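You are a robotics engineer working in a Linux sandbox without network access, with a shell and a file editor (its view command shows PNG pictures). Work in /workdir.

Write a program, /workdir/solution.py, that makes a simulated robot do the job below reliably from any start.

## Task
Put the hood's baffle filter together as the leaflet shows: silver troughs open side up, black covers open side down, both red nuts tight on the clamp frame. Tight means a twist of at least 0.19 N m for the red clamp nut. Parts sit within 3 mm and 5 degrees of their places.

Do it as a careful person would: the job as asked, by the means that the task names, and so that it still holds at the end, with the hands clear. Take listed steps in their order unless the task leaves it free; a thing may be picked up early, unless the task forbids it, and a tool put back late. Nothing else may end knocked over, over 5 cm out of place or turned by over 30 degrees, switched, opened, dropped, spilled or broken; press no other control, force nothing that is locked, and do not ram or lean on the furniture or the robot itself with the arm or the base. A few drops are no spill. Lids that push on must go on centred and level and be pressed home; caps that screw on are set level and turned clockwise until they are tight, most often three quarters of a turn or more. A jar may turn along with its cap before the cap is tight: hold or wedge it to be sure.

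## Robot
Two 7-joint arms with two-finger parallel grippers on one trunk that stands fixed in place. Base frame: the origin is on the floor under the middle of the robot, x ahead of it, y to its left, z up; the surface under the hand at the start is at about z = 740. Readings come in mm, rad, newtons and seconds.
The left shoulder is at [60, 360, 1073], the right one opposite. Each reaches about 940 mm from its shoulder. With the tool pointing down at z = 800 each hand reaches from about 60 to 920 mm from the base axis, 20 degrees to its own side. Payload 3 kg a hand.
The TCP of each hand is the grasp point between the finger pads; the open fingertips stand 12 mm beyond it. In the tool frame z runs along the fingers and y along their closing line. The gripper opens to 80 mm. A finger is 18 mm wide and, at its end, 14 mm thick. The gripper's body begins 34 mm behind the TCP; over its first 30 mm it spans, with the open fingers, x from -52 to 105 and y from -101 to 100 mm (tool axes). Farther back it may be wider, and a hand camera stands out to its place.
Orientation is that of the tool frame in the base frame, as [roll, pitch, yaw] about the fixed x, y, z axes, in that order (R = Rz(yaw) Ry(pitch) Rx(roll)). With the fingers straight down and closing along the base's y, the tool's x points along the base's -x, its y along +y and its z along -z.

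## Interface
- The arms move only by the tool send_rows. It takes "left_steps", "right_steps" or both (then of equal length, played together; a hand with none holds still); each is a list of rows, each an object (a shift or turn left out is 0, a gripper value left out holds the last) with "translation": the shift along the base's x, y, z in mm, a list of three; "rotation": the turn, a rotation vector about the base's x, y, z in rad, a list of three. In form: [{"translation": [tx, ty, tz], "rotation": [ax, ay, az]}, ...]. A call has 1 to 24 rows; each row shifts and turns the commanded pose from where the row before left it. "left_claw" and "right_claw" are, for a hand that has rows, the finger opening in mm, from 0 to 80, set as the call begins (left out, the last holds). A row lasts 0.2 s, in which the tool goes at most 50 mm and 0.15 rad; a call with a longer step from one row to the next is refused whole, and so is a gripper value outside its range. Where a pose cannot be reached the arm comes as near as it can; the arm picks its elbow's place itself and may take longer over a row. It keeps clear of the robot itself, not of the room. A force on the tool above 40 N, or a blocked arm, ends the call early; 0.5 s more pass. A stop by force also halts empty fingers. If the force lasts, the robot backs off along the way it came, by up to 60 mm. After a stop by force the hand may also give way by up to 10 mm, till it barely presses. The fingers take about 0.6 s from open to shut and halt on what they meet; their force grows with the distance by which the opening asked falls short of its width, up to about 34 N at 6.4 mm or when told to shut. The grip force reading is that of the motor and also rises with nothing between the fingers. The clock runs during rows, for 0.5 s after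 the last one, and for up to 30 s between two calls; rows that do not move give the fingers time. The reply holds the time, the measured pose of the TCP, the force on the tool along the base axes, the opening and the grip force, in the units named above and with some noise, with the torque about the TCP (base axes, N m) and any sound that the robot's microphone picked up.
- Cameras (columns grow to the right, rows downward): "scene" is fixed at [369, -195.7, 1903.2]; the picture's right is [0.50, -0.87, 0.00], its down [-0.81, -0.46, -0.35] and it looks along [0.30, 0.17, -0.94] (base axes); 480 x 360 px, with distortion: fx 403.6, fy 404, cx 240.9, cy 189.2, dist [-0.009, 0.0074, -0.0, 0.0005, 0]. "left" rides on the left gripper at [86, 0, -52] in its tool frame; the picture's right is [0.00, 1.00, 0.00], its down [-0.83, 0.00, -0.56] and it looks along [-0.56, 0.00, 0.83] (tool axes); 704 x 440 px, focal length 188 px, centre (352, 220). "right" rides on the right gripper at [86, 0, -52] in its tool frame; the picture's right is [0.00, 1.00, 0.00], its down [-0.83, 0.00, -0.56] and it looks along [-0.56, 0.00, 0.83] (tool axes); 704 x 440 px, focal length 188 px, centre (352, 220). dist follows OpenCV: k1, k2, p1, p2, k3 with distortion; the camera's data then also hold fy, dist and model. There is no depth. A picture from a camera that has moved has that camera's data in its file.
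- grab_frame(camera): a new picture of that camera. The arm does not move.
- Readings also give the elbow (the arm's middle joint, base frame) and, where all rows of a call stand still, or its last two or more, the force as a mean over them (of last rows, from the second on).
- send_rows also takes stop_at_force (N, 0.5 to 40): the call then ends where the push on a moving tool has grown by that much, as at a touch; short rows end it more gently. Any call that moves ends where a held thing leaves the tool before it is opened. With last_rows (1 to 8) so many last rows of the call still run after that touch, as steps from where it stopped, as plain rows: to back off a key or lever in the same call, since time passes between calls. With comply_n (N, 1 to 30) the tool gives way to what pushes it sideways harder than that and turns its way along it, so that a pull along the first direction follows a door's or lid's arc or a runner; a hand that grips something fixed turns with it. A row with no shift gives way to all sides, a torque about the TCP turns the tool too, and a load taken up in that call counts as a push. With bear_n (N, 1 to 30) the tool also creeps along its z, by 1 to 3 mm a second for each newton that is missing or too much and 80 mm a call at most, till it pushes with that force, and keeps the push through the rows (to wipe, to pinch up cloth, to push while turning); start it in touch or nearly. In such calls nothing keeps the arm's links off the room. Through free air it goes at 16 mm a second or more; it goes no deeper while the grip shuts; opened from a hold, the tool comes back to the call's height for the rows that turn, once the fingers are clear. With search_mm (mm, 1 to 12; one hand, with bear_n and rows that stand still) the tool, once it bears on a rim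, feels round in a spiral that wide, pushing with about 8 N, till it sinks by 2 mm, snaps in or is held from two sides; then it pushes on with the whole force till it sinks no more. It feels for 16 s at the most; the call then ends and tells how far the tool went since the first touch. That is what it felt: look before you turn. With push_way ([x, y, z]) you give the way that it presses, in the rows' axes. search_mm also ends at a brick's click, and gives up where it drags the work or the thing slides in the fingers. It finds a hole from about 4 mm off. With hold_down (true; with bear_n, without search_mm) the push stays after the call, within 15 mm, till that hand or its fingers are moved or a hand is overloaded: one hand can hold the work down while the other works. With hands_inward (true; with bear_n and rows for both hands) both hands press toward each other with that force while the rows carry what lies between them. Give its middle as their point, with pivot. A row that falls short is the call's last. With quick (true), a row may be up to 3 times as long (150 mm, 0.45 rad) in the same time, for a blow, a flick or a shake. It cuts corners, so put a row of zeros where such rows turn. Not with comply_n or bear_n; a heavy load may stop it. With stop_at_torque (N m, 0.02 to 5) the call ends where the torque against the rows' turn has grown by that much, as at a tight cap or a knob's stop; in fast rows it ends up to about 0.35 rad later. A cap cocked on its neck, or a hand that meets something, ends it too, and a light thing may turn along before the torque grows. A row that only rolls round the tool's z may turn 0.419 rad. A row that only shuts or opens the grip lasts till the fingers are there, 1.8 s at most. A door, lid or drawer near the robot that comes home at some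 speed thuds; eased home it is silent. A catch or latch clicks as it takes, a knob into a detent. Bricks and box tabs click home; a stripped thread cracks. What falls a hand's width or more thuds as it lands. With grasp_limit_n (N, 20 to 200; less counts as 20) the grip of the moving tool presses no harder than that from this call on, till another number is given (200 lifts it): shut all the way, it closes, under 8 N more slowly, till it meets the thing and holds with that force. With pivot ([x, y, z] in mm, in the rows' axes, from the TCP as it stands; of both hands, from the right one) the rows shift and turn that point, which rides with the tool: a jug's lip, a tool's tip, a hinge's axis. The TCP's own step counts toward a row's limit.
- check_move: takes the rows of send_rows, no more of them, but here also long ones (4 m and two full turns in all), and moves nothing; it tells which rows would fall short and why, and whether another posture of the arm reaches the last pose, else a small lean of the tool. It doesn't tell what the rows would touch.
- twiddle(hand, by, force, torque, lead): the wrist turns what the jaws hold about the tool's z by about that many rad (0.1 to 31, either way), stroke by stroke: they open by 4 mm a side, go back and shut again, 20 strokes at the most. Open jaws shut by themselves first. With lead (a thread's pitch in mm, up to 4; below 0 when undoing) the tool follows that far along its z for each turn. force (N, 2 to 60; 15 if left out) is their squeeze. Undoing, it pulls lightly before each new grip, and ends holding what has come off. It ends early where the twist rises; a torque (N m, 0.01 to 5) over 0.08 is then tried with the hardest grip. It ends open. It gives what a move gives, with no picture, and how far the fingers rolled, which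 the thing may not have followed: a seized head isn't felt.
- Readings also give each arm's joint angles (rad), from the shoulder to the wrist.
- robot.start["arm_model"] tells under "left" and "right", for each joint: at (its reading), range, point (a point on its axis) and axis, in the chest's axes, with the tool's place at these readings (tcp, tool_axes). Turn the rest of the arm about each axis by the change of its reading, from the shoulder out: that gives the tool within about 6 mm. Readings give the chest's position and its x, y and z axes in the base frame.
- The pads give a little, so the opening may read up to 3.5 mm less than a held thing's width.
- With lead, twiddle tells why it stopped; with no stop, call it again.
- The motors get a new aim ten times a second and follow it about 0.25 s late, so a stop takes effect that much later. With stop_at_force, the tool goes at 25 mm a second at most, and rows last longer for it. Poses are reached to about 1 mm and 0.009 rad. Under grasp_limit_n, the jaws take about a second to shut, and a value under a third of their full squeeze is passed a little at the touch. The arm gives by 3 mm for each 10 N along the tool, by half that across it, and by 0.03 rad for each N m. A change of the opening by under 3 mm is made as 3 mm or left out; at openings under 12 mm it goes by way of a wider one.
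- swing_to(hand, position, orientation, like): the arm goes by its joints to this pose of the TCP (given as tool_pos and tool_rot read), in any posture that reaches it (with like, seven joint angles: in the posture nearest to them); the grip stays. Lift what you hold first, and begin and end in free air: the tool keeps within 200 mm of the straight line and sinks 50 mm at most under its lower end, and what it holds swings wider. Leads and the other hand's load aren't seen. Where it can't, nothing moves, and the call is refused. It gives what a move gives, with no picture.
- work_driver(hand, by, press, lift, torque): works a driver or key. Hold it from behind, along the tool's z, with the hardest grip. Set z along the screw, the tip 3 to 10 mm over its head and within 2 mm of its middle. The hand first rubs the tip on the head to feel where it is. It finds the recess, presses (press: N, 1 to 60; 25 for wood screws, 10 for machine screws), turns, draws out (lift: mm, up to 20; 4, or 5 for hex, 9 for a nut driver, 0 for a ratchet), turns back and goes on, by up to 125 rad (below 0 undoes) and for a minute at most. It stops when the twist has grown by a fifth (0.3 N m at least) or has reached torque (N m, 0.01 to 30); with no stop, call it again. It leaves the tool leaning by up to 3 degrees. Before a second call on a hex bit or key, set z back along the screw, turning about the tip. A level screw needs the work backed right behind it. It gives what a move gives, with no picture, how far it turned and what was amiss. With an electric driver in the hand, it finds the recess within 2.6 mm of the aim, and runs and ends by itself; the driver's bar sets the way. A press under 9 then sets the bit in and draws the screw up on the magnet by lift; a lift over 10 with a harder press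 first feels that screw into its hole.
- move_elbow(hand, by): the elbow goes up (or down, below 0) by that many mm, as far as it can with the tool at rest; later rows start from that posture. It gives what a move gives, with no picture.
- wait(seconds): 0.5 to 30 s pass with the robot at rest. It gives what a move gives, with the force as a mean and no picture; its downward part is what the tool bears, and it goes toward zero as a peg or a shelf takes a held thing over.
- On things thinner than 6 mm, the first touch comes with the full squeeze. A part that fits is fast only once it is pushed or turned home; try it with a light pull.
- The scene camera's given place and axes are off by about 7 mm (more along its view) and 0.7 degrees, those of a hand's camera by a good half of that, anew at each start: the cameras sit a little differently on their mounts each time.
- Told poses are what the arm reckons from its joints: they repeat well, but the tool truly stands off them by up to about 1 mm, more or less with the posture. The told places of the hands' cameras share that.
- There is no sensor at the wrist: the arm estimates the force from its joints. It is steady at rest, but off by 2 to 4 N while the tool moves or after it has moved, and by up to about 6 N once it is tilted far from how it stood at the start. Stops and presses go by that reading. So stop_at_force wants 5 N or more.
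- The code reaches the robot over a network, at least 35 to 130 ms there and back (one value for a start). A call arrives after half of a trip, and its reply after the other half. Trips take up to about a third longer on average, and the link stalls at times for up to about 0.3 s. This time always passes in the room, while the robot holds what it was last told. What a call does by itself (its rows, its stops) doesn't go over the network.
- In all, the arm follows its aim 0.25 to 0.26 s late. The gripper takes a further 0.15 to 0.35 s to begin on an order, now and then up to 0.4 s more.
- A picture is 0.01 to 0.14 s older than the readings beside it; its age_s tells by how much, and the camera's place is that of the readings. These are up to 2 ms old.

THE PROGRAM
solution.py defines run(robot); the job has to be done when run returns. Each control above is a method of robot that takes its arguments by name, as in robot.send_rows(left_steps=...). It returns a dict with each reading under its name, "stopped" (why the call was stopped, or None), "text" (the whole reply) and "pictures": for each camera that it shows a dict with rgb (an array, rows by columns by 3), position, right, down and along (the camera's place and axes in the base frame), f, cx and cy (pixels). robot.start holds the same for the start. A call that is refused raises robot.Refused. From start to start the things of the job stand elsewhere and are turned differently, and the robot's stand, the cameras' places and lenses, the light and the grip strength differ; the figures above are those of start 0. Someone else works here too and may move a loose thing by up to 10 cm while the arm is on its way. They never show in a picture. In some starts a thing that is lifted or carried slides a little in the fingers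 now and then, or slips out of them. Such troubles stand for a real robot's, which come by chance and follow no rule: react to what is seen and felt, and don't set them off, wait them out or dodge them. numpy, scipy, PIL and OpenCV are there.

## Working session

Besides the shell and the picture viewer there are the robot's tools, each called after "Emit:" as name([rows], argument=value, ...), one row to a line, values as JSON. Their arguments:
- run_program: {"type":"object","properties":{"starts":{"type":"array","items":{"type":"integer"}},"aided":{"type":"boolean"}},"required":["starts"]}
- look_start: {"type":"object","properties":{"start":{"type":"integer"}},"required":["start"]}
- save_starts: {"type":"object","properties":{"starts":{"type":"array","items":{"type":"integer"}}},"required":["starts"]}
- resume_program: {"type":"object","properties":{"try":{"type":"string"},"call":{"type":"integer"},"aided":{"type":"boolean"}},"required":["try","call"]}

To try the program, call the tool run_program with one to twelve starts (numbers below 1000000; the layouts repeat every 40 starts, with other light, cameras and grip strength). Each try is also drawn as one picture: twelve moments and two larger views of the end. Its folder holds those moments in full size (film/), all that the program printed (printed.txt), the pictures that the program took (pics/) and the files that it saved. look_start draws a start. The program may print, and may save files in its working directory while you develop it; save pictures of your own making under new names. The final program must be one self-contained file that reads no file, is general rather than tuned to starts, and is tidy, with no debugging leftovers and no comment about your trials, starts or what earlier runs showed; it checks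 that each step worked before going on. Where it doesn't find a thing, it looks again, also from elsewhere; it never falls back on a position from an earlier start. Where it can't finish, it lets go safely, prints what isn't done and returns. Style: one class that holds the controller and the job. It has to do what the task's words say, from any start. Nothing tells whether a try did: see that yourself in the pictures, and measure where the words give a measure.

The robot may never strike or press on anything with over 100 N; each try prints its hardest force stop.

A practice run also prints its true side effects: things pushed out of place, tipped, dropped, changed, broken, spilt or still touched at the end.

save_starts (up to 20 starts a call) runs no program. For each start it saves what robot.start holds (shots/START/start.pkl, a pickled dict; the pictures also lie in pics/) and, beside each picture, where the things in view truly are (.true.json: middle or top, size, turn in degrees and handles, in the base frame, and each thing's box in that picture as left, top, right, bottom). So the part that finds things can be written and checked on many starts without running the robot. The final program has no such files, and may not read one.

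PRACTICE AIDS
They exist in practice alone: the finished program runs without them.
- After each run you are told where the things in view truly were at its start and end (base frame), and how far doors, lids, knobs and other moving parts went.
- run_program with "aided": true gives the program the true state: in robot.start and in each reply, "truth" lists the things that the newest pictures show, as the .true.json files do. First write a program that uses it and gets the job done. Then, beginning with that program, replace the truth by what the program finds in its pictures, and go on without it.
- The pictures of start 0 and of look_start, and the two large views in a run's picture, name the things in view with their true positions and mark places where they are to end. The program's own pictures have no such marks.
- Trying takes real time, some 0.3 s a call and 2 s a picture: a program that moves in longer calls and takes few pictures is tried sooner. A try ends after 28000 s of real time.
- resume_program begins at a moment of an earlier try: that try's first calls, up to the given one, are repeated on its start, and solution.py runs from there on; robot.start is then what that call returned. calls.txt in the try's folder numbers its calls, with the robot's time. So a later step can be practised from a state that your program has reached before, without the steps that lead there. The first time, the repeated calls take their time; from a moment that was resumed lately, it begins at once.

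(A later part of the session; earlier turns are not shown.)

```bash
cd /workdir && wc -l core.py && sed -n 1,520p core.py
```

```text
1418 core.py
"""Puts the hood's baffle filter together: four troughs, three covers, the clamp frame and two nuts.

Lengths are in mm and poses are 4x4 matrices in the base frame. A part's own axes have their origin
in the middle of its underside, and x along its length.
"""
import itertools
from collections import Counter
from types import SimpleNamespace

import cv2
import numpy as np
from scipy.optimize import least_squares
from scipy.spatial.transform import Rotation


def pose(x=0.0, y=0.0, z=0.0, yaw=0.0, pitch=0.0, roll=0.0):
    """The matrix of a place and turn; arrays give a stack of them."""
    x, y, z, yaw, pitch, roll = np.broadcast_arrays(x, y, z, yaw, pitch, roll)
    T = np.zeros(x.shape + (4, 4))
    angles = np.stack([roll, pitch, yaw], -1).reshape(-1, 3)
    T[..., :3, :3] = Rotation.from_euler('xyz', angles).as_matrix().reshape(x.shape + (3, 3))
    T[..., 3] = np.stack([x, y, z, np.ones(x.shape)], -1)
    return T


def unpack(T):
    """The six numbers that pose() takes."""
    return np.r_[T[:3, 3], Rotation.from_matrix(T[:3, :3]).as_euler('xyz')[::-1]]


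def nudge(d):
    """A small step [x, y, z, about x, about y, about z] as a pose; turns count in mm at 100 mm."""
    return pose(d[0], d[1], d[2], d[5] / 100, d[4] / 100, d[3] / 100)


def inv(T):
    return np.linalg.inv(T)


def raised(T, by):
    return pose(z=by) @ T


def carry(T, points):
    """The points as a pose, or each of a stack of poses, places them."""
    return points @ np.swapaxes(T[..., :3, :3], -1, -2) + T[..., None, :3, 3]


def heading(T):
    return np.arctan2(T[1, 0], T[0, 0])


def level(T, z):
    """The pose laid level at that height."""
    return pose(T[0, 3], T[1, 3], z, heading(T))


def wrap(angle, period=2 * np.pi):
    return (angle + period / 2) % period - period / 2


def mirrored(*boxes):
    """Boxes (x0, x1, y0, y1, z0, z1) with their mirror images in x and y, as pairs of corners."""
    found = {(*sorted((sx * b[0], sx * b[1])), *sorted((sy * b[2], sy * b[3])), b[4], b[5])
             for b in boxes for sx in (1, -1) for sy in (1, -1)}
    return np.array(sorted(found), float).reshape(-1, 3, 2).transpose(0, 2, 1)


def corners(box):
    return np.array(list(itertools.product(*box.T)))


def box_edges(boxes):
    return [(a, b) for box in boxes for a, b in itertools.combinations(corners(box), 2) if (a != b).sum() == 1]


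def wire(boxes, spacing):
    """Points along the edges of the boxes."""
    return np.vstack([np.linspace(a, b, 2 + int(np.linalg.norm(b - a) / spacing)) for a, b in box_edges(boxes)])


def box_distance(boxes, points):
    """Each point's distance to the nearest box; below zero inside one."""
    out = np.maximum(boxes[:, 0] - points[:, None], points[:, None] - boxes[:, 1])
    return (np.linalg.norm(np.maximum(out, 0), axis=2) + np.minimum(out.max(2), 0)).min(1)


def shape(boxes, edges=None, rings=()):
    """A solid made of boxes, with points along its sharp edges and the edges' directions there."""
    points, ways = [], []
    for a, b in box_edges(boxes) if edges is None else edges:
        length = np.linalg.norm(b - a)
        n, way = int(length / (1.5 if length < 41 else 3)), (b - a) / length
        line = a + np.outer(np.arange(n) + 0.5, b - a) / max(n, 1)
        if edges is None:
            beside = 0.1 * np.array([s for s in itertools.product((-1, 1), repeat=3) if s @ way > 0]) * (1 - way)
            line = line[(sum(1 * (box_distance(boxes, line + s) < 0) for s in beside) % 2 == 1) & (n > 2)]
        points += list(line)
        ways += [way] * len(line)
    for x, z, radius in rings:
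        for a in np.linspace(0, 2 * np.pi, int(radius * 6), endpoint=False):
            points.append([x + radius * np.cos(a), radius * np.sin(a), z])
            ways.append([-np.sin(a), np.cos(a), 0])
    points, first = np.unique(np.round(points, 2), axis=0, return_index=True)
    size = boxes[:, 1].max(0)
    return SimpleNamespace(boxes=boxes, points=points, ways=np.array(ways)[first], size=size,
                           hull=mirrored((-size[0], size[0], -size[1], size[1], 0, size[2])))


def finger_boxes(opening):
    o = opening / 2
    return mirrored((-9, 9, o, o + 14, -8, 12), (-10, 10, o + 2, o + 20, -18, -8), (-11, 11, o + 8, o + 26, -36, -18))


TABLE = 740.0
STUD = 111.0
TIGHT = 0.2
NUT_GRIP = 28
SHAPES = {
    'frame': shape(mirrored((102, 120, -100, 100, 0, 24.5), (-102, 102, 94, 100, 0, 24.5), (-102, 102, 64, 94, 0, 3.5),
                            (-16.2, 16.2, 81, 94, 0, 21.2), (37.8, 70.2, 81, 94, 0, 21.2),
                            (-6, 6, 66.5, 81, 0, 13), (48, 60, 66.5, 81, 0, 13), (109, 113, -2, 2, 24.5, 40))),
    'trough': shape(mirrored((-80, 80, -18, 18, 0, 1.5), (-80, 80, 18.5, 19.9, 2, 14)),
                    mirrored((-80, 80, 20, 20, 14, 14), (-80, 80, 18.5, 18.5, 14, 14), (-80, 80, 19.9, 19.9, 2, 2),
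                             (80, 80, -17, 17, 1.5, 1.5), (80, 80, -17, 17, 0, 0), (80, 80, 20, 20, 3, 14))),
    'cover': shape(mirrored((-93, 93, -18, 18, 12.5, 14), (-93, 93, 18.5, 19.7, 0, 12)),
                   mirrored((-93, 93, 19.7, 19.7, 12.2, 12.2), (-93, 93, 19.8, 19.8, 0, 0),
                            (93, 93, -17, 17, 14, 14), (93, 93, 19.8, 19.8, 0, 11))),
    'clamp': shape(mirrored((100, 120, -100, 100, 0.6, 3), (-100, 100, 82, 100, 0.6, 3), (-100, 100, -8, 8, 0.6, 3),
                            (-39, 39, -6, 6, 20, 31.5)), rings=[(-STUD, 3, 4), (STUD, 3, 4)]),
    'nut': shape(mirrored((-11.2, 11.2, -4, 4, 5, 15), (-4, 4, -11.2, 11.2, 5, 15), (-8.4, 8.4, -8.4, 8.4, 5, 15)),
                 [], rings=[(0, 15, 12), (0, 15, 2.75), (0, 5, 12)]),
}
SHAPES['inside'] = shape(SHAPES['trough'].boxes,
                         mirrored((-80, 80, 19.5, 19.5, 14.1, 14.1), (-80, 80, 17.7, 17.7, 2, 2), (-80, 80, 19.9, 19.9, 2, 2),
                                  (80, 80, -17, 17, 1.5, 1.5), (80, 80, 20, 20, 3, 14)))

# The places in the frame's axes, in the leaflet's order, and how far aside of them there is room for the fingers.
SEATS = ([('trough', pose(x, 0, 4, np.pi / 2), side) for x, side in ((-81, -19), (-27, -19), (27, -19), (81, 19))]
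         + [('cover', pose(x, 0, 11, np.pi / 2), 0) for x in (-54, 54, 0)]
         + [('clamp', pose(0, 0, 25), 0)] + [('nut', pose(x, 0, 28), 0) for x in (-STUD, STUD)])

# How each kind is held: the tool's turns, its shifts back and aside, how far the fingertips reach
# below the top, and the openings to come with, to expect and to let go with. Hover and checks are
# heights of the part's underside over the table on its way in; drop is the most it may fall in its guides.
HALVES = (0, np.pi)
HOLDS = {
    'trough': SimpleNamespace(turns=HALVES, backs=(10, 25, 40), sides=(-19.25, 19.25), top=14, middle=3.3, depths=(9.5, 6.5),
                              wide=18, width=2.4, release=12, hover=28, checks=(18,), drop=9,
                              spots=list(itertools.product((0, -35, 35, -68, 68), (0, -7, 7), [1.5]))),
    'cover': SimpleNamespace(turns=HALVES, backs=(14, 28, 42), sides=(0,), top=14, middle=14.2, depths=(10, 6.5),
                             wide=54, width=39.5, release=47, hover=28, checks=(), drop=9,
                             spots=list(itertools.product((0, -40, 40, -78, 78), (0, -12, 12), [14]))),
    'clamp': SimpleNamespace(turns=HALVES, backs=(12, 22), sides=(0,), top=32, middle=32.4, depths=(14,),
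                             wide=34, width=12, release=30, hover=44, checks=(36,), drop=2,
                             spots=list(itertools.product((0, -110, 110), (-91, 91), [3]))),
    'nut': SimpleNamespace(turns=np.arange(16) * np.pi / 8, backs=(0,), sides=(0,), top=15, depths=(12.5,),
                           wide=37, width=25, release=37, hover=45, checks=(), drop=9, spots=[(0, 0, 15)]),
    'frame': SimpleNamespace(turns=(-np.pi / 2, np.pi / 2), backs=(35, 70, -35), sides=(-STUD, STUD), top=24.5, depths=(6, 3.9),
                             wide=32, width=19, release=32),
}

DOWN = np.diag([-1.0, 1.0, -1.0, 1.0])
SIDE = {'left': 1, 'right': -1}
SHOULDER = {hand: np.array([60.0, 360.0 * side, 1073.0]) for hand, side in SIDE.items()}
PARK = {'left': pose(540, 370, 1230) @ DOWN, 'right': pose(540, -450, 1230) @ DOWN}
GRIPPER = wire(mirrored((-52, 52, -101, 101, -110, -34), (-60, 60, -60, 60, -290, -110)), 25)
GRIPPER = np.vstack([GRIPPER, wire([np.array([[0, -30, -100], [108, 30, -34]])], 20)])
PALM = np.array([[-52, -101, -64], [17, 101, -34.5]])
LOOK_HEIGHT = 860.0
STRETCHED = 711.0

# How far a fit may move a pose, as for nudge().
FLAT = [5, 5, 0.01, 0.01, 0.01, 5]
FREE = [3, 3, 3, 10, 3, 3]

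# The map of the table from above.
CELL = 3.0
MAP_X = np.arange(160.0, 1300.0, CELL)
MAP_Y = np.arange(-800.0, 900.0, CELL)


class Job:
    def __init__(self, robot):
        self.robot = robot
        self.state = dict(robot.start)
        self.aim = {hand: self.tool(hand) for hand in SIDE}
        self.mount = {hand: np.eye(4) for hand in SIDE}
        self.mat_green = {}
        self.mat = self.leaflet = self.frame = self.held = self.active = None
        self.parts = []
        self.tried = Counter()
        self.dice = np.random.default_rng(0)

    # ------------------------------------------------------------------ the job

    def run(self):
        try:
            self.calibrate()
            self.assemble()
        except (RuntimeError, self.robot.Refused) as trouble:
            print('Stopped:', trouble)
        try:
            self.let_go()
            self.use(None)
        except (RuntimeError, self.robot.Refused) as trouble:
            print('Could not clear the hands:', trouble)
        missing = [kind for seat, (kind, *_) in enumerate(SEATS) if not self.seated(seat)]
        print('Not done: ' + ', '.join(missing) if missing else 'The baffle filter is together and both nuts are tight.')

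    def assemble(self):
        """Fills the seats in the leaflet's order. Where it sees no way on, it looks again before it gives up."""
        doubts = 0
        for _ in range(70):
            seat = self.next_seat()
            if seat is None:
                return
            try:
                self.fill(seat)
            except RuntimeError:
                doubts += 1
                if doubts > 4:
                    raise
                for part in self.loose(SEATS[seat][0]):
                    if not self.on_mat(part):
                        self.locate(self.active or 'right', part)
                self.survey()

    def seated(self, seat):
        return next((part for part in self.parts if part.seat == seat), None)

    def next_seat(self):
        return next((seat for seat in range(len(SEATS)) if not self.seated(seat)), None)

    @staticmethod
    def on_mat(part):
        return abs(part.T[2, 3] - TABLE) < 0.1

    def loose(self, kind):
        return [part for part in self.parts if part.kind == kind and part.seat is None]

    def fill(self, seat):
        """Takes one step towards filling the seat: makes room, brings a part nearer, or sets one in."""
        kind = SEATS[seat][0]
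        if not self.loose(kind):
            raise RuntimeError('cannot find the next ' + kind)
        plan = self.frame_plan(seat)
        if plan:
            return self.shift_frame(plan)
        for part in self.loose(kind):
            if self.stud_under(part):
                return self.drive(part)
        parts = [part for part in self.loose(kind) if not self.on_mat(part)][:1] or self.loose(kind)
        plan = self.direct_plan(seat, parts)
        if plan:
            if self.pick(plan):
                self.set_in(plan, seat)
            return
        plan = self.relay_plan(seat, parts)
        if plan:
            if self.pick(plan):
                self.set_down(plan.goal)
            return
        self.drag(self.drag_plan(parts))

    def calibrate(self):
        """Finds the things, and how each hand's camera sits on its mount."""
        self.survey()
        for hand in SIDE:
            for attempt in range(3):
                views = self.look_around(hand, self.frame.T, np.array([-1.3, 0, 1.3]) + 0.15 * attempt)
                frame, share = self.fit_mount(views, self.frame.T)
                if share > 0.5:
                    self.move_frame(frame)
                    break
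                self.mount[hand] = np.eye(4)
                self.survey()
            else:
                raise RuntimeError('cannot make out the frame with the %s camera' % hand)
        self.survey()

    def survey(self):
        """Looks over the whole mat from three poses of each hand, new ones each time, and notes what lies where."""
        self.use(None)
        views = []
        for x, y, yaw in ((680, 240, 1.2), (690, 330, -1.2), (450, 300, 0.0)) + self.dice.uniform(-1, 0, (3, 3)) * (20, 10, 0.1):
            self.glide({hand: pose(x, side * y, 1040, side * yaw) @ DOWN for hand, side in SIDE.items()}, claw=20)
            for hand in SIDE:
                self.unwind(hand)
                views.append(self.look(hand))
        self.glide(PARK)
        self.read_map(self.top_map(views))

    def look_around(self, hand, T, turns):
        """Views of a place with the hand turned by these angles from straight out."""
        self.use(hand)
        views = []
        for turn in turns:
            self.travel(hand, self.vantage(hand, T, turn), claw=80)
            views.append(self.look(hand))
        return views

    def pick(self, plan):
        """Grips the part and lifts it. False if it is not where it was or is not held."""
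        hand, part = plan.hand, plan.part
        if not self.take_hold(plan):
            return False
        self.held = SimpleNamespace(hand=hand, part=part, T=inv(self.tool(hand) @ plan.skew) @ part.T, origin=part.T, lost=False)
        self.lift()
        if self.holding() and self.find_held(self.look(hand), first=True):
            return True
        self.recover()
        return False

    def lift(self):
        """Raises the held part straight up to where it clears all others."""
        hand, part = self.held.hand, self.held.part
        lowest = carry(part.T, corners(SHAPES[part.kind].hull[0]))[:, 2].min()
        self.glide({hand: raised(self.aim[hand], max(0, self.tallest() + 12 - lowest))}, step=15)

    def take_hold(self, plan):
        """Shuts the fingers on the part where the plan says."""
        hand, hold = plan.hand, HOLDS[plan.part.kind]
        if not self.approach(plan, hold.wide):
            return False
        if self.lower(hand, plan.part.T @ plan.grip):
            self.grip(hand, 0)
            if abs(self.opening(hand) - hold.width) < 1.4 + 0.03 * hold.width:
                return True
            self.grip(hand, hold.wide)
        self.rise(hand)
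        return False

    def approach(self, plan, opening):
        """Comes to just over the part, looking at it from high and from low. False if plans must change."""
        hand, part = plan.hand, plan.part
        self.use(hand)
        for height in (100, 36):
            before = part.T
            if height == 100:
                self.travel(hand, raised(part.T @ plan.grip, height), claw=opening)
            else:
                self.glide({hand: raised(part.T @ plan.grip, height)})
            if not self.find(self.look(hand), part):
                if self.on_mat(part):
                    self.survey()
                else:
                    self.locate(hand, part)
                return False
            if self.gap(part.kind, before, part.T) > 9:
                return False
        self.tried[plan.key] += 1
        return self.settle(hand, raised(part.T @ plan.grip, 20), 0.8)

    def set_in(self, plan, seat):
        """Brings the held part over its seat, lines it up by sight and lets it in."""
        hand, part, hold = plan.hand, plan.part, HOLDS[plan.part.kind]

        def wanted(height):
            return raised(self.frame.T @ plan.seat, height - plan.seat[2, 3]) @ inv(self.held.T)

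        def off(height):
            return self.gap(part.kind, part.T, wanted(height) @ self.held.T, flat=True)

        def observe(span):
            view = self.look(hand)
            if self.holding():
                self.find_held(view)
            return self.holding() and self.find_frame([view], span)

        standoff = wanted(self.tallest() + 14 - TABLE) @ pose(30)
        self.travel(hand, standoff if self.can_go(hand, standoff) else standoff @ pose(-30))
        if not (self.holding() and observe(16)):
            return self.recover()
        for _ in range(3):
            last = self.release_height(part, self.frame.T @ plan.seat, inv(self.held.T))
            if last is None or not self.can_go(hand, wanted(last), spare=-8):
                break
            self.glide({hand: wanted(self.tallest() + 14 - TABLE)}, step=25)
            self.glide({hand: wanted(hold.hover)}, step=15)
            for _ in range(5):
                self.settle(hand, wanted(hold.hover), 0.45)
                if not observe(3):
                    return self.recover()
                if off(hold.hover) < 0.6:
                    break
            if part.kind == 'nut':
                return self.start_nut(seat)
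            for height in (*hold.checks, last):
                gripped = self.held.T
                down = self.lower(hand, wanted(height))
                if not self.holding():
                    return self.recover()
                self.find_held(self.look(hand))
                if self.gap(part.kind, gripped, self.held.T) > 1.8 or not down:
                    break
            else:
                self.held = None
                self.grip(hand, hold.release)
                part.T = self.frame.T @ plan.seat
                return self.press_home(part, seat) or self.locate(hand, part)
            self.glide({hand: raised(self.aim[hand], TABLE + hold.hover + 8 - part.T[2, 3])}, step=8)
            if not observe(6):
                break
        self.recover()

    def press_home(self, part, seat):
        """Feels with the shut fingertips whether the part lies down in the seat, and rubs it in if it stands on an edge."""
        place = self.frame.T @ SEATS[seat][1]
        place = place @ pose(yaw=np.pi * (place[:3, 0] @ part.T[:3, 0] < 0))
        start = pose(*part.T[:2, 3], place[2, 3] + HOLDS[part.kind].middle + 12, heading(place))
        ways = [(hand, start @ pose(yaw=turn) @ pose(-20) @ DOWN) for hand in SIDE for turn in HALVES]
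        hand, T = min(ways, key=lambda way: (not self.can_go(*way, reach=STRETCHED), way[0] != self.active,
                                             -way[1][:3, 0] @ self.aim[way[0]][:3, 0]))

        def high():
            return self.tool(hand)[2, 3] - T[2, 3]

        self.use(hand)
        self.travel(hand, raised(T, 50), claw=0)
        self.glide({hand: raised(T, 28)})
        if self.settle(hand, raised(T, 28), 1.2):
            if self.lower(hand, raised(T, 13)):
                self.lower(hand, raised(T, 2), step=2)
                self.bear(hand, 6, rows=4)
            for shift in ((place - part.T)[:2, 3], *np.outer((3, -6, 3), place[:2, 1])):
                if 2.3 < high() < 15:
                    self.bear(hand, 6, rows=4, shift=shift / 4)
        part.seat = seat if abs(high()) < 2.3 else None
        self.rise(hand)
        if part.seat is not None:
            part.T = place
        return part.seat is not None

    def locate(self, hand, part, may_press=True):
        """Finds where a part that was lost or let go has come to rest."""
        views = self.look_around(hand, part.T, (-1.5, -0.8, 0, 0.8, 1.5))
        self.find_frame(views, 16)
        if self.find_fallen(views, part):
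            seat = self.seat_near(part)
            if may_press and seat is not None and not self.press_home(part, seat):
                self.locate(hand, part, may_press=False)
            return
        count = len(self.parts)
        self.parts = [other for other in self.parts if other is not part]
        self.survey()
        if len(self.parts) < count:
            self.parts.append(part)
            for seat, (kind, place, _) in enumerate(SEATS):
                part.T = self.frame.T @ place
                if may_press and kind == part.kind != 'nut' and not self.seated(seat) and self.press_home(part, seat):
                    return
            part.T = self.frame.T @ pose(*self.dice.uniform(-70, 70, 2), 25, self.dice.uniform(0, np.pi))

    def start_nut(self, seat):
        """Sets the held nut on its stud, gives it the first turn and goes on to drive it."""
        hand, nut = self.held.hand, self.held.part

        def sunk():
            return nut.T[2, 3] < TABLE + 37.5

        self.lower(hand, raised(self.frame.T @ SEATS[seat][1], 8) @ inv(self.held.T))
        if self.holding():
            self.bear(hand, 5, rows=5)
        if self.holding() and not sunk():
            self.bear(hand, 5, search_mm=4)
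        if not (self.holding() and sunk() and nut.T[2, 3] > TABLE + 31):
            return self.recover()
        self.roll(hand, self.roll_room(hand, 1), bear_n=5)
        self.held = None
        nut.T = raised(self.frame.T @ SEATS[seat][1], 5)
        self.drive(nut, hand)

    def stud_under(self, part):
        """The open seat on whose stud this nut sits, or None."""
        for seat, (kind, place, _) in enumerate(SEATS):
            T = inv(self.frame.T @ place) @ part.T
            if kind == part.kind == 'nut' and not self.seated(seat) and np.hypot(*T[:2, 3]) < 6 and -3 < T[2, 3] < 11 and T[2, 2] > 0.98:
                return seat
        return None

    def drive(self, nut, hand=None):
        """Turns a nut on its stud clockwise, stroke by stroke, until it is tight. The hand, if given, is at the nut."""
        seat, hold = self.stud_under(nut), HOLDS['nut']
        if not hand:
            hand = min(self.seat_hands(seat, self.frame.T), key=lambda hand: hand != self.active)
            self.use(hand)
            self.travel(hand, self.over(hand, nut.T, LOOK_HEIGHT), claw=hold.release)
            self.glide({hand: self.over(hand, nut.T, TABLE + 70)})
        self.grip(hand, hold.release)
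        axis, firm = self.tool(hand), 0
        for _ in range(26):
            if not self.find_on_stud(self.look(hand), nut, seat):
                break
            down = nut.T[2, 3] < TABLE + 30.2
            if down and firm >= 2:
                nut.seat = seat
                break
            if self.gap('nut', axis, nut.T, flat=True) > 3:
                axis = nut.T
            self.roll(hand, self.roll_room(hand, -1))
            self.settle(hand, pose(*axis[:2, 3], TABLE + 45.5, heading(self.tool(hand) @ DOWN)) @ DOWN, 0.9)
            self.grip(hand, 0, grasp_limit_n=NUT_GRIP)
            if abs(self.opening(hand) - hold.width) > 2.5:
                break
            firm += self.stroke(hand, test=down) > TIGHT
        self.grip(hand, hold.wide, grasp_limit_n=200)
        self.rise(hand)
        if nut.seat is None:
            self.locate(hand, nut)

    def stroke(self, hand, test):
        """Turns the gripped nut and lets go of it. Returns the twist that it bore last.

        On a tight nut the fingers slip from knurl to knurl, so a test goes on in short steps to where they bear best.
        """
        def twist():
            return self.state[hand + '_wrist_torque'][2]

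        self.roll(hand, self.roll_room(hand, 1) - 1.1 * test)
```

```bash
cd /workdir && sed -n 520,1000p core.py
```

```text
        self.roll(hand, self.roll_room(hand, 1) - 1.1 * test)
        felt = [twist()]
        while test and len(felt) < 12 and (len(felt) < 7 or felt[-1] < max(felt) - 0.06):
            self.roll(hand, 0.1)
            felt.append(twist())
        self.grip(hand, HOLDS['nut'].release)
        return felt[-1] - twist()

    def set_down(self, goal):
        """Lays the held part on the mat."""
        hand, part = self.held.hand, self.held.part
        self.travel(hand, raised(goal, self.tallest() + 12 - TABLE) @ inv(self.held.T))
        if not self.holding():
            return self.recover()
        self.glide({hand: raised(goal, 10) @ inv(self.held.T)}, step=15)
        self.lower(hand, raised(goal, 0.5) @ inv(self.held.T))
        self.held, part.T = None, goal
        self.grip(hand, HOLDS[part.kind].wide)
        self.rise(hand)

    def let_go(self):
        """Lays whatever is held on a free spot of the mat, or else back where it came from."""
        held = self.held
        if held and self.holding():
            self.lift()
            spots = self.spots(held.part, held.hand, inv(held.T), 30)
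            self.set_down(next(spots, held.origin))
        self.held = None

    def recover(self):
        """After a slip or a miss: frees the hand and finds out anew where things lie."""
        held = self.held
        if self.holding():
            self.let_go()
            self.survey()
            for part in [part for part in self.parts if part.seat is not None and self.on_top(part)]:
                if not self.press_home(part, part.seat):
                    self.locate(held.hand, part)
        else:
            self.held = None
            self.locate(held.hand, held.part)

    def on_top(self, part):
        """Whether this seated part lies free, with nothing on it and no nut holding it."""
        later = [other for other in self.parts if other.kind != part.kind and (other.seat or 0) > part.seat]
        return part.kind != 'nut' and all(other.kind == 'cover' and np.linalg.norm((other.T - part.T)[:2, 3]) > 40 for other in later)

    def shift_frame(self, plan):
        """Slides the frame by a rail to where the hands can work on it."""
        if self.take_hold(plan):
            self.glide({plan.hand: plan.goal @ inv(self.frame.T) @ self.aim[plan.hand]}, step=8)
            self.move_frame(plan.goal)
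            self.grip(plan.hand, HOLDS['frame'].release)
            self.rise(plan.hand)
            self.survey()

    def drag(self, plan):
        """Presses the shut fingertips on a part that cannot be gripped and draws it to where it can."""
        hand = plan.hand
        if self.approach(plan, 0):
            self.lower(hand, raised(plan.part.T @ plan.grip, 1))
            self.bear(hand, 6, rows=3)
            n = int(np.linalg.norm(plan.shift) / 7) + 1
            self.bear(hand, 6, rows=n, shift=plan.shift / n)
            plan.part.T = pose(*plan.shift) @ plan.part.T
            self.rise(hand)

    # ------------------------------------------------------------------ planning

    def others(self, part):
        return [(other.kind, other.T) for other in [self.frame, *self.parts] if other is not part]

    def tallest(self):
        """The height of the highest thing that a carried part has to clear."""
        return max(carry(T, corners(SHAPES[kind].hull[0]))[:, 2].max() for kind, T in self.others(self.held and self.held.part))

    def move_frame(self, T):
        for part in self.parts:
            if part.seat is not None:
                part.T = T @ inv(self.frame.T) @ part.T
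        self.frame.T = T

    @staticmethod
    def gap(kind, A, B, flat=False):
        """How far a corner of the shape lies from itself between two poses, along the second one's axes."""
        if kind == 'nut':
            return abs(A - B)[:2 if flat else 3, 3].max()
        points = corners(SHAPES[kind].hull[0])
        return abs(carry(inv(B) @ A, points) - points)[:, :2 if flat else 3].max()

    @staticmethod
    def wrist(hand, T):
        """The way from the shoulder to the middle of the wrist at this pose of the tool."""
        line = T[:3, 3] - 207 * T[:3, 2] - SHOULDER[hand]
        out = line - (line @ T[:3, 2]) * T[:3, 2]
        return line - 88 * out / np.linalg.norm(out)

    @staticmethod
    def wrist_roll(hand, T):
        """About where the last joint stands at this pose of the tool."""
        x, y = T[:2, 3] - SHOULDER[hand][:2]
        return wrap(SIDE[hand] * (heading(T @ DOWN) - np.arctan2(y, x)) + 0.785) - 0.785

    def room(self, points):
        """How far the points keep from the walls and from the leaning leaflet."""
        x, y, z = carry(inv(self.leaflet), points).T
        leaflet = np.max([0.9 * (0.47 * z - 96 - x), abs(y) - 210, z - 265], axis=0)
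        return min(leaflet.min(), self.mat.left + 5 - points[:, 1].max(), self.mat.back - points[:, 0].max())

    def can_go(self, hand, T, spare=0.0, reach=698.0):
        """Whether the arm reaches this pose of the tool, with the hand clear of walls, leaflet and table."""
        stretch = np.linalg.norm(self.wrist(hand, T))
        if not (245 + spare < stretch < reach - spare and T[1, 3] * SIDE[hand] > -260 + spare):
            return False
        points = carry(T, GRIPPER)
        return (-3.2 + spare / 100 < self.wrist_roll(hand, T) < 1.7 - spare / 100
                and self.room(points) > 14 + spare and points[:, 2].min() > TABLE + 12 + spare)

    def clearance(self, points, part):
        """How far the points keep from all things but this part."""
        least = 99.0
        for kind, T in self.others(part):
            local = carry(inv(T), points)
            local = local[box_distance(SHAPES[kind].hull, local) < 30]
            if len(local):
                least = min(least, box_distance(SHAPES[kind].boxes, local).min())
        return least

    def hand_fits(self, T, opening, part, margin):
        return (self.clearance(carry(T, wire(finger_boxes(opening), 2)), part) > margin
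                and self.clearance(carry(T, GRIPPER), part) > 6)

    def hulls_apart(self, part, T):
        """How far the part at T keeps from the other things that are not fixed to it, seen from above."""
        own = SHAPES[part.kind].hull
        least = 99.0
        for other in [self.frame, *self.parts]:
            if other is not part and other.seat is None and np.linalg.norm(other.T[:2, 3] - T[:2, 3]) < 340:
                hull = SHAPES[other.kind].hull
                for A, B, a, b in ((T, other.T, own, hull), (other.T, T, hull, own)):
                    points = carry(inv(B) @ A, wire(a * [1, 1, 0], 12)) * [1, 1, 0] + [0, 0, 7]
                    least = min(least, box_distance(b, points).min())
        return least

    def lies_well(self, part, T, margin):
        """Whether the part would lie on the mat at T, apart from everything else."""
        points = carry(T, wire(SHAPES[part.kind].hull, 20))
        return (points[:, 0].min() > self.mat.near + 10 and points[:, 1].min() > self.mat.right
                and self.room(points) > min(margin, 5) and self.hulls_apart(part, T) > margin)

    @staticmethod
    def grips(kind, tilts=(0, 8, 16, -10, -20, -30)):
        """The ways to hold this kind, easiest first, as (cost, turn, pose of the tool in the part's axes)."""
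        hold, ways = HOLDS[kind], []
        for turn, back, side, depth, tilt in itertools.product(hold.turns, hold.backs, hold.sides, hold.depths, np.radians(tilts)):
            height = hold.top - depth + 12 * np.cos(tilt) + 9 * abs(np.sin(tilt))
            cost = abs(back - hold.backs[0]) / 15 + 12 * abs(tilt) + hold.depths[0] - depth
            ways.append((cost, turn, pose(yaw=turn) @ pose(-back, side, height, pitch=-tilt) @ DOWN))
        return sorted(ways, key=lambda way: way[0])

    def picks(self, parts, **how):
        """Every way in which a hand can grip one of the parts, best first.

        The hand may lean less than a part that lies askew; the jaws then square the part by the skew.
        """
        plans = []
        for part, hand in itertools.product(parts, SIDE):
            fallen = not self.on_mat(part)
            for (cost, turn, grip), share in itertools.product(self.grips(part.kind, **how), (0, 0.5, 1) if fallen else (0,)):
                lean = np.arcsin((part.T @ grip)[2, 1])
                skew = pose(roll=-share * lean)
                T = part.T @ grip @ inv(skew)
                if abs(share * lean) < 0.5 and self.can_go(hand, T, reach=STRETCHED):
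                    key = self.next_seat(), hand, grip.tobytes()
                    cost += (abs(self.wrist_roll(hand, T)) / 2 + (hand != self.active) + 3 * (not self.can_go(hand, T))
                             + np.linalg.norm(T[:2, 3] - self.frame.T[:2, 3]) / 300 + 15 * abs(share * lean) + self.tried[key])
                    plans.append(SimpleNamespace(hand=hand, part=part, turn=turn, grip=inv(part.T) @ T, skew=skew, key=key,
                                                 cost=cost, margin=0.5 if fallen else 2.5))
        for plan in sorted(plans, key=lambda plan: plan.cost):
            if self.hand_fits(plan.part.T @ plan.grip, HOLDS[plan.part.kind].wide, plan.part, plan.margin):
                yield plan

    def release_height(self, part, place, grip):
        """The lowest height of the part over its place at which the fingers can open, or None."""
        hold = HOLDS[part.kind]
        fingers = carry(place @ grip, wire(finger_boxes(hold.release), 2))
        for lift in np.arange(0 if part.kind == 'clamp' else 2, hold.drop + 0.1, 0.5):
            if self.clearance(fingers + [0, 0, lift], part) > 1.3:
                return place[2, 3] + lift - TABLE
        return None

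    def can_set(self, hand, kind, T, spare=0.0):
        """Whether the hand can work at this pose of the tool over a seat; over a nut it has to turn all round."""
        if kind == 'nut':
            return T[2, 2] < -0.999 and all(self.can_go(hand, self.over(hand, T, T[2, 3], SIDE[hand] * roll), spare)
                                            for roll in np.linspace(-2.9, 1.5, 9))
        return self.can_go(hand, T, spare)

    def seat_hands(self, seat, frame, spare=0.0):
        """The hands that could fill the seat with the frame at this pose."""
        kind, place, side = SEATS[seat]
        hold = HOLDS[kind]
        tools = [frame @ place @ pose(0, side, hold.top + 3, turn) @ pose(-hold.backs[0]) @ DOWN for turn in HALVES]
        return [hand for hand in SIDE if any(self.can_set(hand, kind, T, spare) for T in tools)]

    def direct_plan(self, seat, parts):
        """The best way to take one of the parts straight to the seat, or None."""
        kind, place, _ = SEATS[seat]
        hands, best = self.seat_hands(seat, self.frame.T), None
        for plan in self.picks(parts, **({'tilts': (0,)} if kind == 'nut' else {})):
            if best and plan.cost > best.cost:
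                break
            grip = plan.grip @ plan.skew
            for turn in HOLDS[kind].turns if plan.hand in hands else ():
                where = self.frame.T @ place @ pose(yaw=turn)
                cost = plan.cost + abs(self.wrist_roll(plan.hand, where @ grip)) / 2
                if ((not best or cost < best.cost) and self.can_set(plan.hand, kind, where @ grip)
                        and self.can_go(plan.hand, where @ grip) and self.release_height(plan.part, where, grip) is not None):
                    best = SimpleNamespace(**{**vars(plan), 'cost': cost, 'seat': place @ pose(yaw=turn)})
        return best

    def would_do(self, part, T, test):
        """The result of test() if the part lay at T."""
        real, part.T = part.T, T
        result = test()
        part.T = real
        return result

    def spots(self, part, hand, grip, spare):
        """Free places on the mat at which the hand can lay the part down with this grip, nearest first."""
        turns = np.radians((0,) if part.kind == 'nut' else (0, 45, -45, 90, -90))
        places = itertools.product(range(400, 760, 40), range(-320, 321, 40), turns)
        for x, y, turn in sorted(places, key=lambda place: np.linalg.norm(place[:2] - part.T[:2, 3]) + 40 * abs(place[2])):
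            T = pose(x, y, TABLE, heading(part.T) + turn)
            if self.can_go(hand, T @ grip, spare) and self.lies_well(part, T, 28):
                yield T

    def relay_plan(self, seat, parts):
        """A way to carry one of the parts to a free spot from which it can go straight to the seat, or None."""
        hands, tried = self.seat_hands(seat, self.frame.T), set()
        for plan in self.picks(parts):
            part = plan.part
            if (id(part), plan.hand, plan.turn) not in tried:
                tried.add((id(part), plan.hand, plan.turn))
                for plan.goal in self.spots(part, plan.hand, plan.grip @ plan.skew, 10):
                    if (any(self.can_go(hand, self.over(hand, plan.goal, TABLE + 20), 35) for hand in hands)
                            and self.would_do(part, plan.goal, lambda: self.direct_plan(seat, [part]))):
                        return plan
        return None

    def presses(self, part):
        """The best ways for the shut fingertips to press on the part, as (hand, pose of the tool in the part's axes)."""
        ways, fingers = [], wire(finger_boxes(0), 3)
        for hand, (x, y, z), yaw, tilt in itertools.product(SIDE, HOLDS[part.kind].spots, np.arange(24) * np.pi / 12,
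                                                            np.radians((0, 8, 15, -15, -25, -35))):
            grip = pose(x, y, z, yaw, -tilt) @ pose(9 * np.sign(tilt), 0, 12) @ DOWN
            T = part.T @ grip
            if self.can_go(hand, T, -12):
                ways.append((np.hypot(x, 2 * y) / 30 + 5 * abs(tilt) + abs(self.wrist_roll(hand, T)) / 2
                             + self.tried[self.next_seat(), hand, grip.tobytes()]
                             + 2 * sum(not self.can_go(hand, T, spare) for spare in (0, -4, -8)), hand, grip))
        ways = (way[1:] for way in sorted(ways, key=lambda way: way[0]))
        return list(itertools.islice(((hand, grip) for hand, grip in ways if self.hand_fits(part.T @ grip, 0, part, 3)
                                      and box_distance(SHAPES[part.kind].boxes, carry(grip, fingers)).min() > -0.1), 30))

    def drag_plan(self, parts):
        """Where to press on one of the parts and which way to draw it so that it can be gripped."""
        in_frame = self.hulls_apart(parts[0], parts[0].T) < 0 and not self.on_mat(parts[0]) and parts[0].T[2, 3] < TABLE + 22
        shifts = [length * np.array([np.cos(way), np.sin(way)])
                  for length in ((12, 25) if in_frame else (45, 70, 100, 130, 160)) for way in np.arange(16) * np.pi / 8]
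        options = [(part, self.presses(part)) for part in parts]
        for margin, (part, presses), shift in itertools.product((8, 0, -99), options, shifts):
            goal = pose(*shift) @ part.T
            fit = next((press for press in presses if self.can_go(press[0], goal @ press[1])), None)
            if (fit and all(self.lies_well(part, pose(*share * shift) @ part.T, margin) for share in (1, 0.7, 0.4))
                    and self.would_do(part, pose(*0.7 * shift) @ part.T, lambda: any(self.picks([part])))):
                hand, grip = fit
                return SimpleNamespace(hand=hand, part=part, grip=grip, shift=shift, key=(self.next_seat(), hand, grip.tobytes()))
        raise RuntimeError('cannot get at the next ' + parts[0].kind)

    def frame_plan(self, seat):
        """A grip on a rail and a short way for the frame that brings the open seats within reach, or None.

        While loose parts are in the way, this waits for as long as the next seat can be filled as it is.
        """
        frame, seats = self.frame, range(seat, len(SEATS))
        if all(self.seat_hands(later, frame.T) for later in seats):
            return None
        urgent = not self.seat_hands(seat, frame.T)
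        plans = list(self.picks([frame], tilts=(0,)))
        shifts = sorted(itertools.product(range(-150, 31, 15), range(-135, 136, 15)), key=np.linalg.norm)
        for needed, margin in [(seats, 12)] + [([seat], 12), ([seat], 3), ([seat], -99)] * urgent:
            for x, y in shifts:
                goal = pose(x, y) @ frame.T
                plan = next((plan for plan in plans if self.can_go(plan.hand, goal @ plan.grip)), None)
                if (plan and all(self.seat_hands(later, goal, 8) for later in needed[::-1])
                        and all(self.lies_well(frame, pose(x * share, y * share) @ frame.T, margin) for share in (1, 0.5))):
                    plan.goal = goal
                    return plan
        if urgent:
            raise RuntimeError('cannot bring the frame within reach')
        return None

    @staticmethod
    def over(hand, T, height, turn=0.0):
        """The pose of the hand pointing down over a place, turned by so much from straight out."""
        x, y = T[:2, 3] - SHOULDER[hand][:2]
        return pose(*T[:2, 3], height, np.arctan2(y, x) + turn) @ DOWN

    def vantage(self, hand, T, turn):
        """A pose from which the hand looks down at a place, as near to it as the hand can turn freely."""
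        way = np.array([560, 60 * SIDE[hand]]) - T[:2, 3]
        for share in np.linspace(0, 1, 26):
            near = pose(*share * way) @ T
            if all(self.can_go(hand, self.over(hand, near, LOOK_HEIGHT, angle), 10) for angle in (-1.5, -0.75, 0, 0.75, 1.5)):
                break
        return self.over(hand, near, LOOK_HEIGHT, turn)

    # ------------------------------------------------------------------ moving

    def call(self, control, **arguments):
        """Uses a control of the robot. Returns why it was stopped, or None."""
        reply = getattr(self.robot, control)(**arguments)
        self.state.update(reply)
        return reply['stopped']

    def tool(self, hand):
        return pose(*self.state[hand + '_tool_pos'], *self.state[hand + '_tool_rot'][::-1])

    def opening(self, hand):
        return self.state[hand + '_opening']

    def holding(self):
        hold = HOLDS[self.held.part.kind]
        return self.opening(self.held.hand) > 0.5 * hold.width

    def follow(self, paths, claw=None, **options):
        """Sends the hands through lists of poses, a row each. Returns why they were stopped, or None."""
        for first in range(0, max(map(len, paths.values())), 24):
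            arguments = dict(options)
            for hand, path in paths.items():
                arguments[hand + '_steps'] = rows = []
                for T in path[first:first + 24]:
                    turn = Rotation.from_matrix(T[:3, :3] @ self.aim[hand][:3, :3].T).as_rotvec()
                    rows.append({'translation': (T - self.aim[hand])[:3, 3].tolist(), 'rotation': turn.tolist()})
                    self.aim[hand] = T
                if claw is not None:
                    arguments[hand + '_claw'] = claw
            stopped = self.call('send_rows', **arguments)
            if 'out of reach' in self.state['text']:
                stopped = stopped or 'out of reach'
            if self.held and not self.held.lost:
                self.held.part.T = self.tool(self.held.hand) @ self.held.T
                self.held.lost = not self.holding()
            if stopped or 'bear_n' in options:
                self.aim.update({hand: self.tool(hand) for hand in paths})
            if stopped:
                return stopped
        return None

    def course(self, hand, start, goal):
        """Start and change of the six numbers of a move, the wrist turning the way that it has room for."""
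        a, b = unpack(start @ DOWN), unpack(goal @ DOWN)
        change = b - a
        swing = np.diff([np.arctan2(p[1] - SHOULDER[hand][1], p[0] - SHOULDER[hand][0]) for p in (a, b)])[0]
        change[3] = wrap(change[3])
        roll = self.wrist_roll(hand, start)
        roll += 2 * np.pi * np.round((self.state[hand + '_joint angles'][6] - roll) / (2 * np.pi)) * (start is self.aim[hand])
        if abs(change[3]) > 0.3:
            change[3] = swing + SIDE[hand] * (self.wrist_roll(hand, goal) - roll)
        return a, change

    def glide(self, goals, step=45, claw=None, **options):
        """Moves the hands straight to their goals, easing into them."""
        courses = {hand: self.course(hand, self.aim[hand], goal) for hand, goal in goals.items()}
        rows = max(max(np.linalg.norm(d[:3]) / step, abs(d[3:]).sum() / min(0.14, step / 250)) for _, d in courses.values())
        ease = max(0.0, 1 - 0.12 / max(rows, 1e-6))
        shares = [*np.linspace(0, ease, int(rows) + 2)[1:], 1, 1]
        paths = {hand: [pose(*(a + share * d)) @ DOWN for share in shares] for hand, (a, d) in courses.items()}
        return self.follow(paths, claw, **options)

    def travel(self, hand, goal, claw=None):
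        """Goes to the goal over the parts, turning where the hand and its load keep clear of walls and leaflet."""
        if not self.held:
            self.rise(hand)
            self.unwind(hand)
        points = GRIPPER
        if self.held:
            points = np.vstack([points, carry(self.held.T, wire(SHAPES[self.held.part.kind].hull, 25))])
        start, routes = self.aim[hand], []
        for share, inward in itertools.product((0.5, 0, 1), (0, 50, 100, 160, 240)):
            via = start[:3, 3] * (1 - share) + goal[:3, 3] * share
            way = np.array([560, 60 * SIDE[hand], via[2]]) - via
            via = via + way * min(1, inward / (np.linalg.norm(way) + 1))
            routes.append([pose(*via - T[:3, 3]) @ T for T in (start, goal)] + [goal])

        def room(T):
            return min(self.room(carry(T, points)), STRETCHED + 4 - np.linalg.norm(self.wrist(hand, T)))

        def tightest(route):
            legs = [self.course(hand, A, B) for A, B in zip([start, *route], route)]
            elbow = [self.mat.left - 200 - max(a[1], a[1] + d[1]) for a, d in legs if abs(d[3]) > 0.6]
            return min(elbow + [room(pose(*(a + share * d)) @ DOWN) for a, d in legs for share in np.linspace(0, 1, 13)])

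        enough = min(12, room(start), room(goal)) - 2
        for T in max([[goal], *routes], key=lambda route: min(tightest(route), enough)):
            if self.glide({hand: T}, step=25 if self.held else 45, claw=claw):
                return
            if T is not goal:
                self.unwind(hand)

    def rise(self, hand):
        """Lifts the empty hand straight up to where it clears all parts."""
        if self.aim[hand][2, 3] < LOOK_HEIGHT - 25:
            self.glide({hand: raised(self.aim[hand], LOOK_HEIGHT - self.aim[hand][2, 3])}, step=15)

    def unwind(self, hand):
        """Brings the elbow back over the line from shoulder to hand, where it keeps off the wall."""
        joints, T = self.state[hand + '_joint angles'], self.tool(hand)
        if abs(joints[2]) > 0.25 and T[2, 2] < -0.99 and not self.held:
            x, y, z = self.wrist(hand, T)
            stretch = min(np.linalg.norm([x, y, z]), 715)
            shoulder = np.arctan2(np.hypot(x, y), z) - np.arccos((stretch ** 2 - 47620) / (653.2 * stretch)) - 0.255
            elbow = np.arccos((stretch ** 2 - 260960) / 256580) + 0.467
            like = [-SIDE[hand] * np.arctan2(y, x), shoulder, 0, elbow, 0, np.pi - shoulder - elbow, self.wrist_roll(hand, T)]
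            try:
                self.call('swing_to', hand=hand, position=self.state[hand + '_tool_pos'],
                          orientation=self.state[hand + '_tool_rot'], like=[float(angle) for angle in like])
            except self.robot.Refused:
                return
            self.aim[hand] = self.tool(hand)

    def use(self, hand):
        """Makes this the working hand, or none, with the other one parked high."""
        if self.active not in (None, hand):
            self.travel(self.active, PARK[self.active])
        self.active = hand

    def settle(self, hand, goal, tolerance):
        """Corrects the pose by the readings. False if it stays far off.

        The arm ignores tiny steps, so each correction goes up and back.
        """
        marks = np.array([[90.0, 0, 10], [-90.0, 0, 10]])
        for attempt in range(7):
            error = carry(goal, marks) - carry(self.tool(hand), marks)
            if abs(error[:, :2]).max() < tolerance and abs(error[:, 2]).max() < tolerance + 0.6:
                break
            change = unpack(inv(self.tool(hand)) @ goal)
            far = abs(error).max() > 3
            T = self.aim[hand] @ pose(*change * (1 if far else 0.8 if attempt == 0 else 0.5))
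            if far:
                self.glide({hand: T}, step=15)
            else:
                self.follow({hand: [raised(T, 6) @ pose(yaw=-0.04), T, T]})
        return abs(carry(goal, marks) - carry(self.tool(hand), marks)).max() < 2.5

    def lower(self, hand, goal, step=5):
        """Goes down gently to the goal's height. False if it is stopped short of it."""
        drop = goal[2, 3] - self.tool(hand)[2, 3]
        n = int(abs(drop) / step) + 1
        path = [raised(self.aim[hand], drop * min(k + 1, n) / n) for k in range(n + 1)]
        return not self.follow({hand: path}, stop_at_force=7) or self.tool(hand)[2, 3] < goal[2, 3] + 1.5

    def bear(self, hand, force, rows=1, shift=(0, 0), **options):
        """Presses down with this force while the hand shifts by so much a row."""
        path = [pose(*np.multiply(shift, k + 1)) @ self.aim[hand] for k in range(rows)]
        return self.follow({hand: path}, bear_n=force, push_way=[0, 0, -1], **options)

    def grip(self, hand, opening, **options):
        self.follow({hand: [self.aim[hand]]}, claw=opening, **options)

    def roll_room(self, hand, way):
        """How far the hand can still turn clockwise (way 1) or back (way -1), with its sign."""
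        joint = self.state[hand + '_joint angles'][6]
        return way * 1.13 * max(0.0, 1.65 - joint if way * SIDE[hand] < 0 else joint + 2.9)

    def roll(self, hand, angle, **options):
        """Turns the hand clockwise about its own axis."""
        n = int(abs(angle) / 0.41) + 1
        return self.follow({hand: [self.aim[hand] @ pose(yaw=angle * (k + 1) / n) for k in range(n)]}, **options)
```

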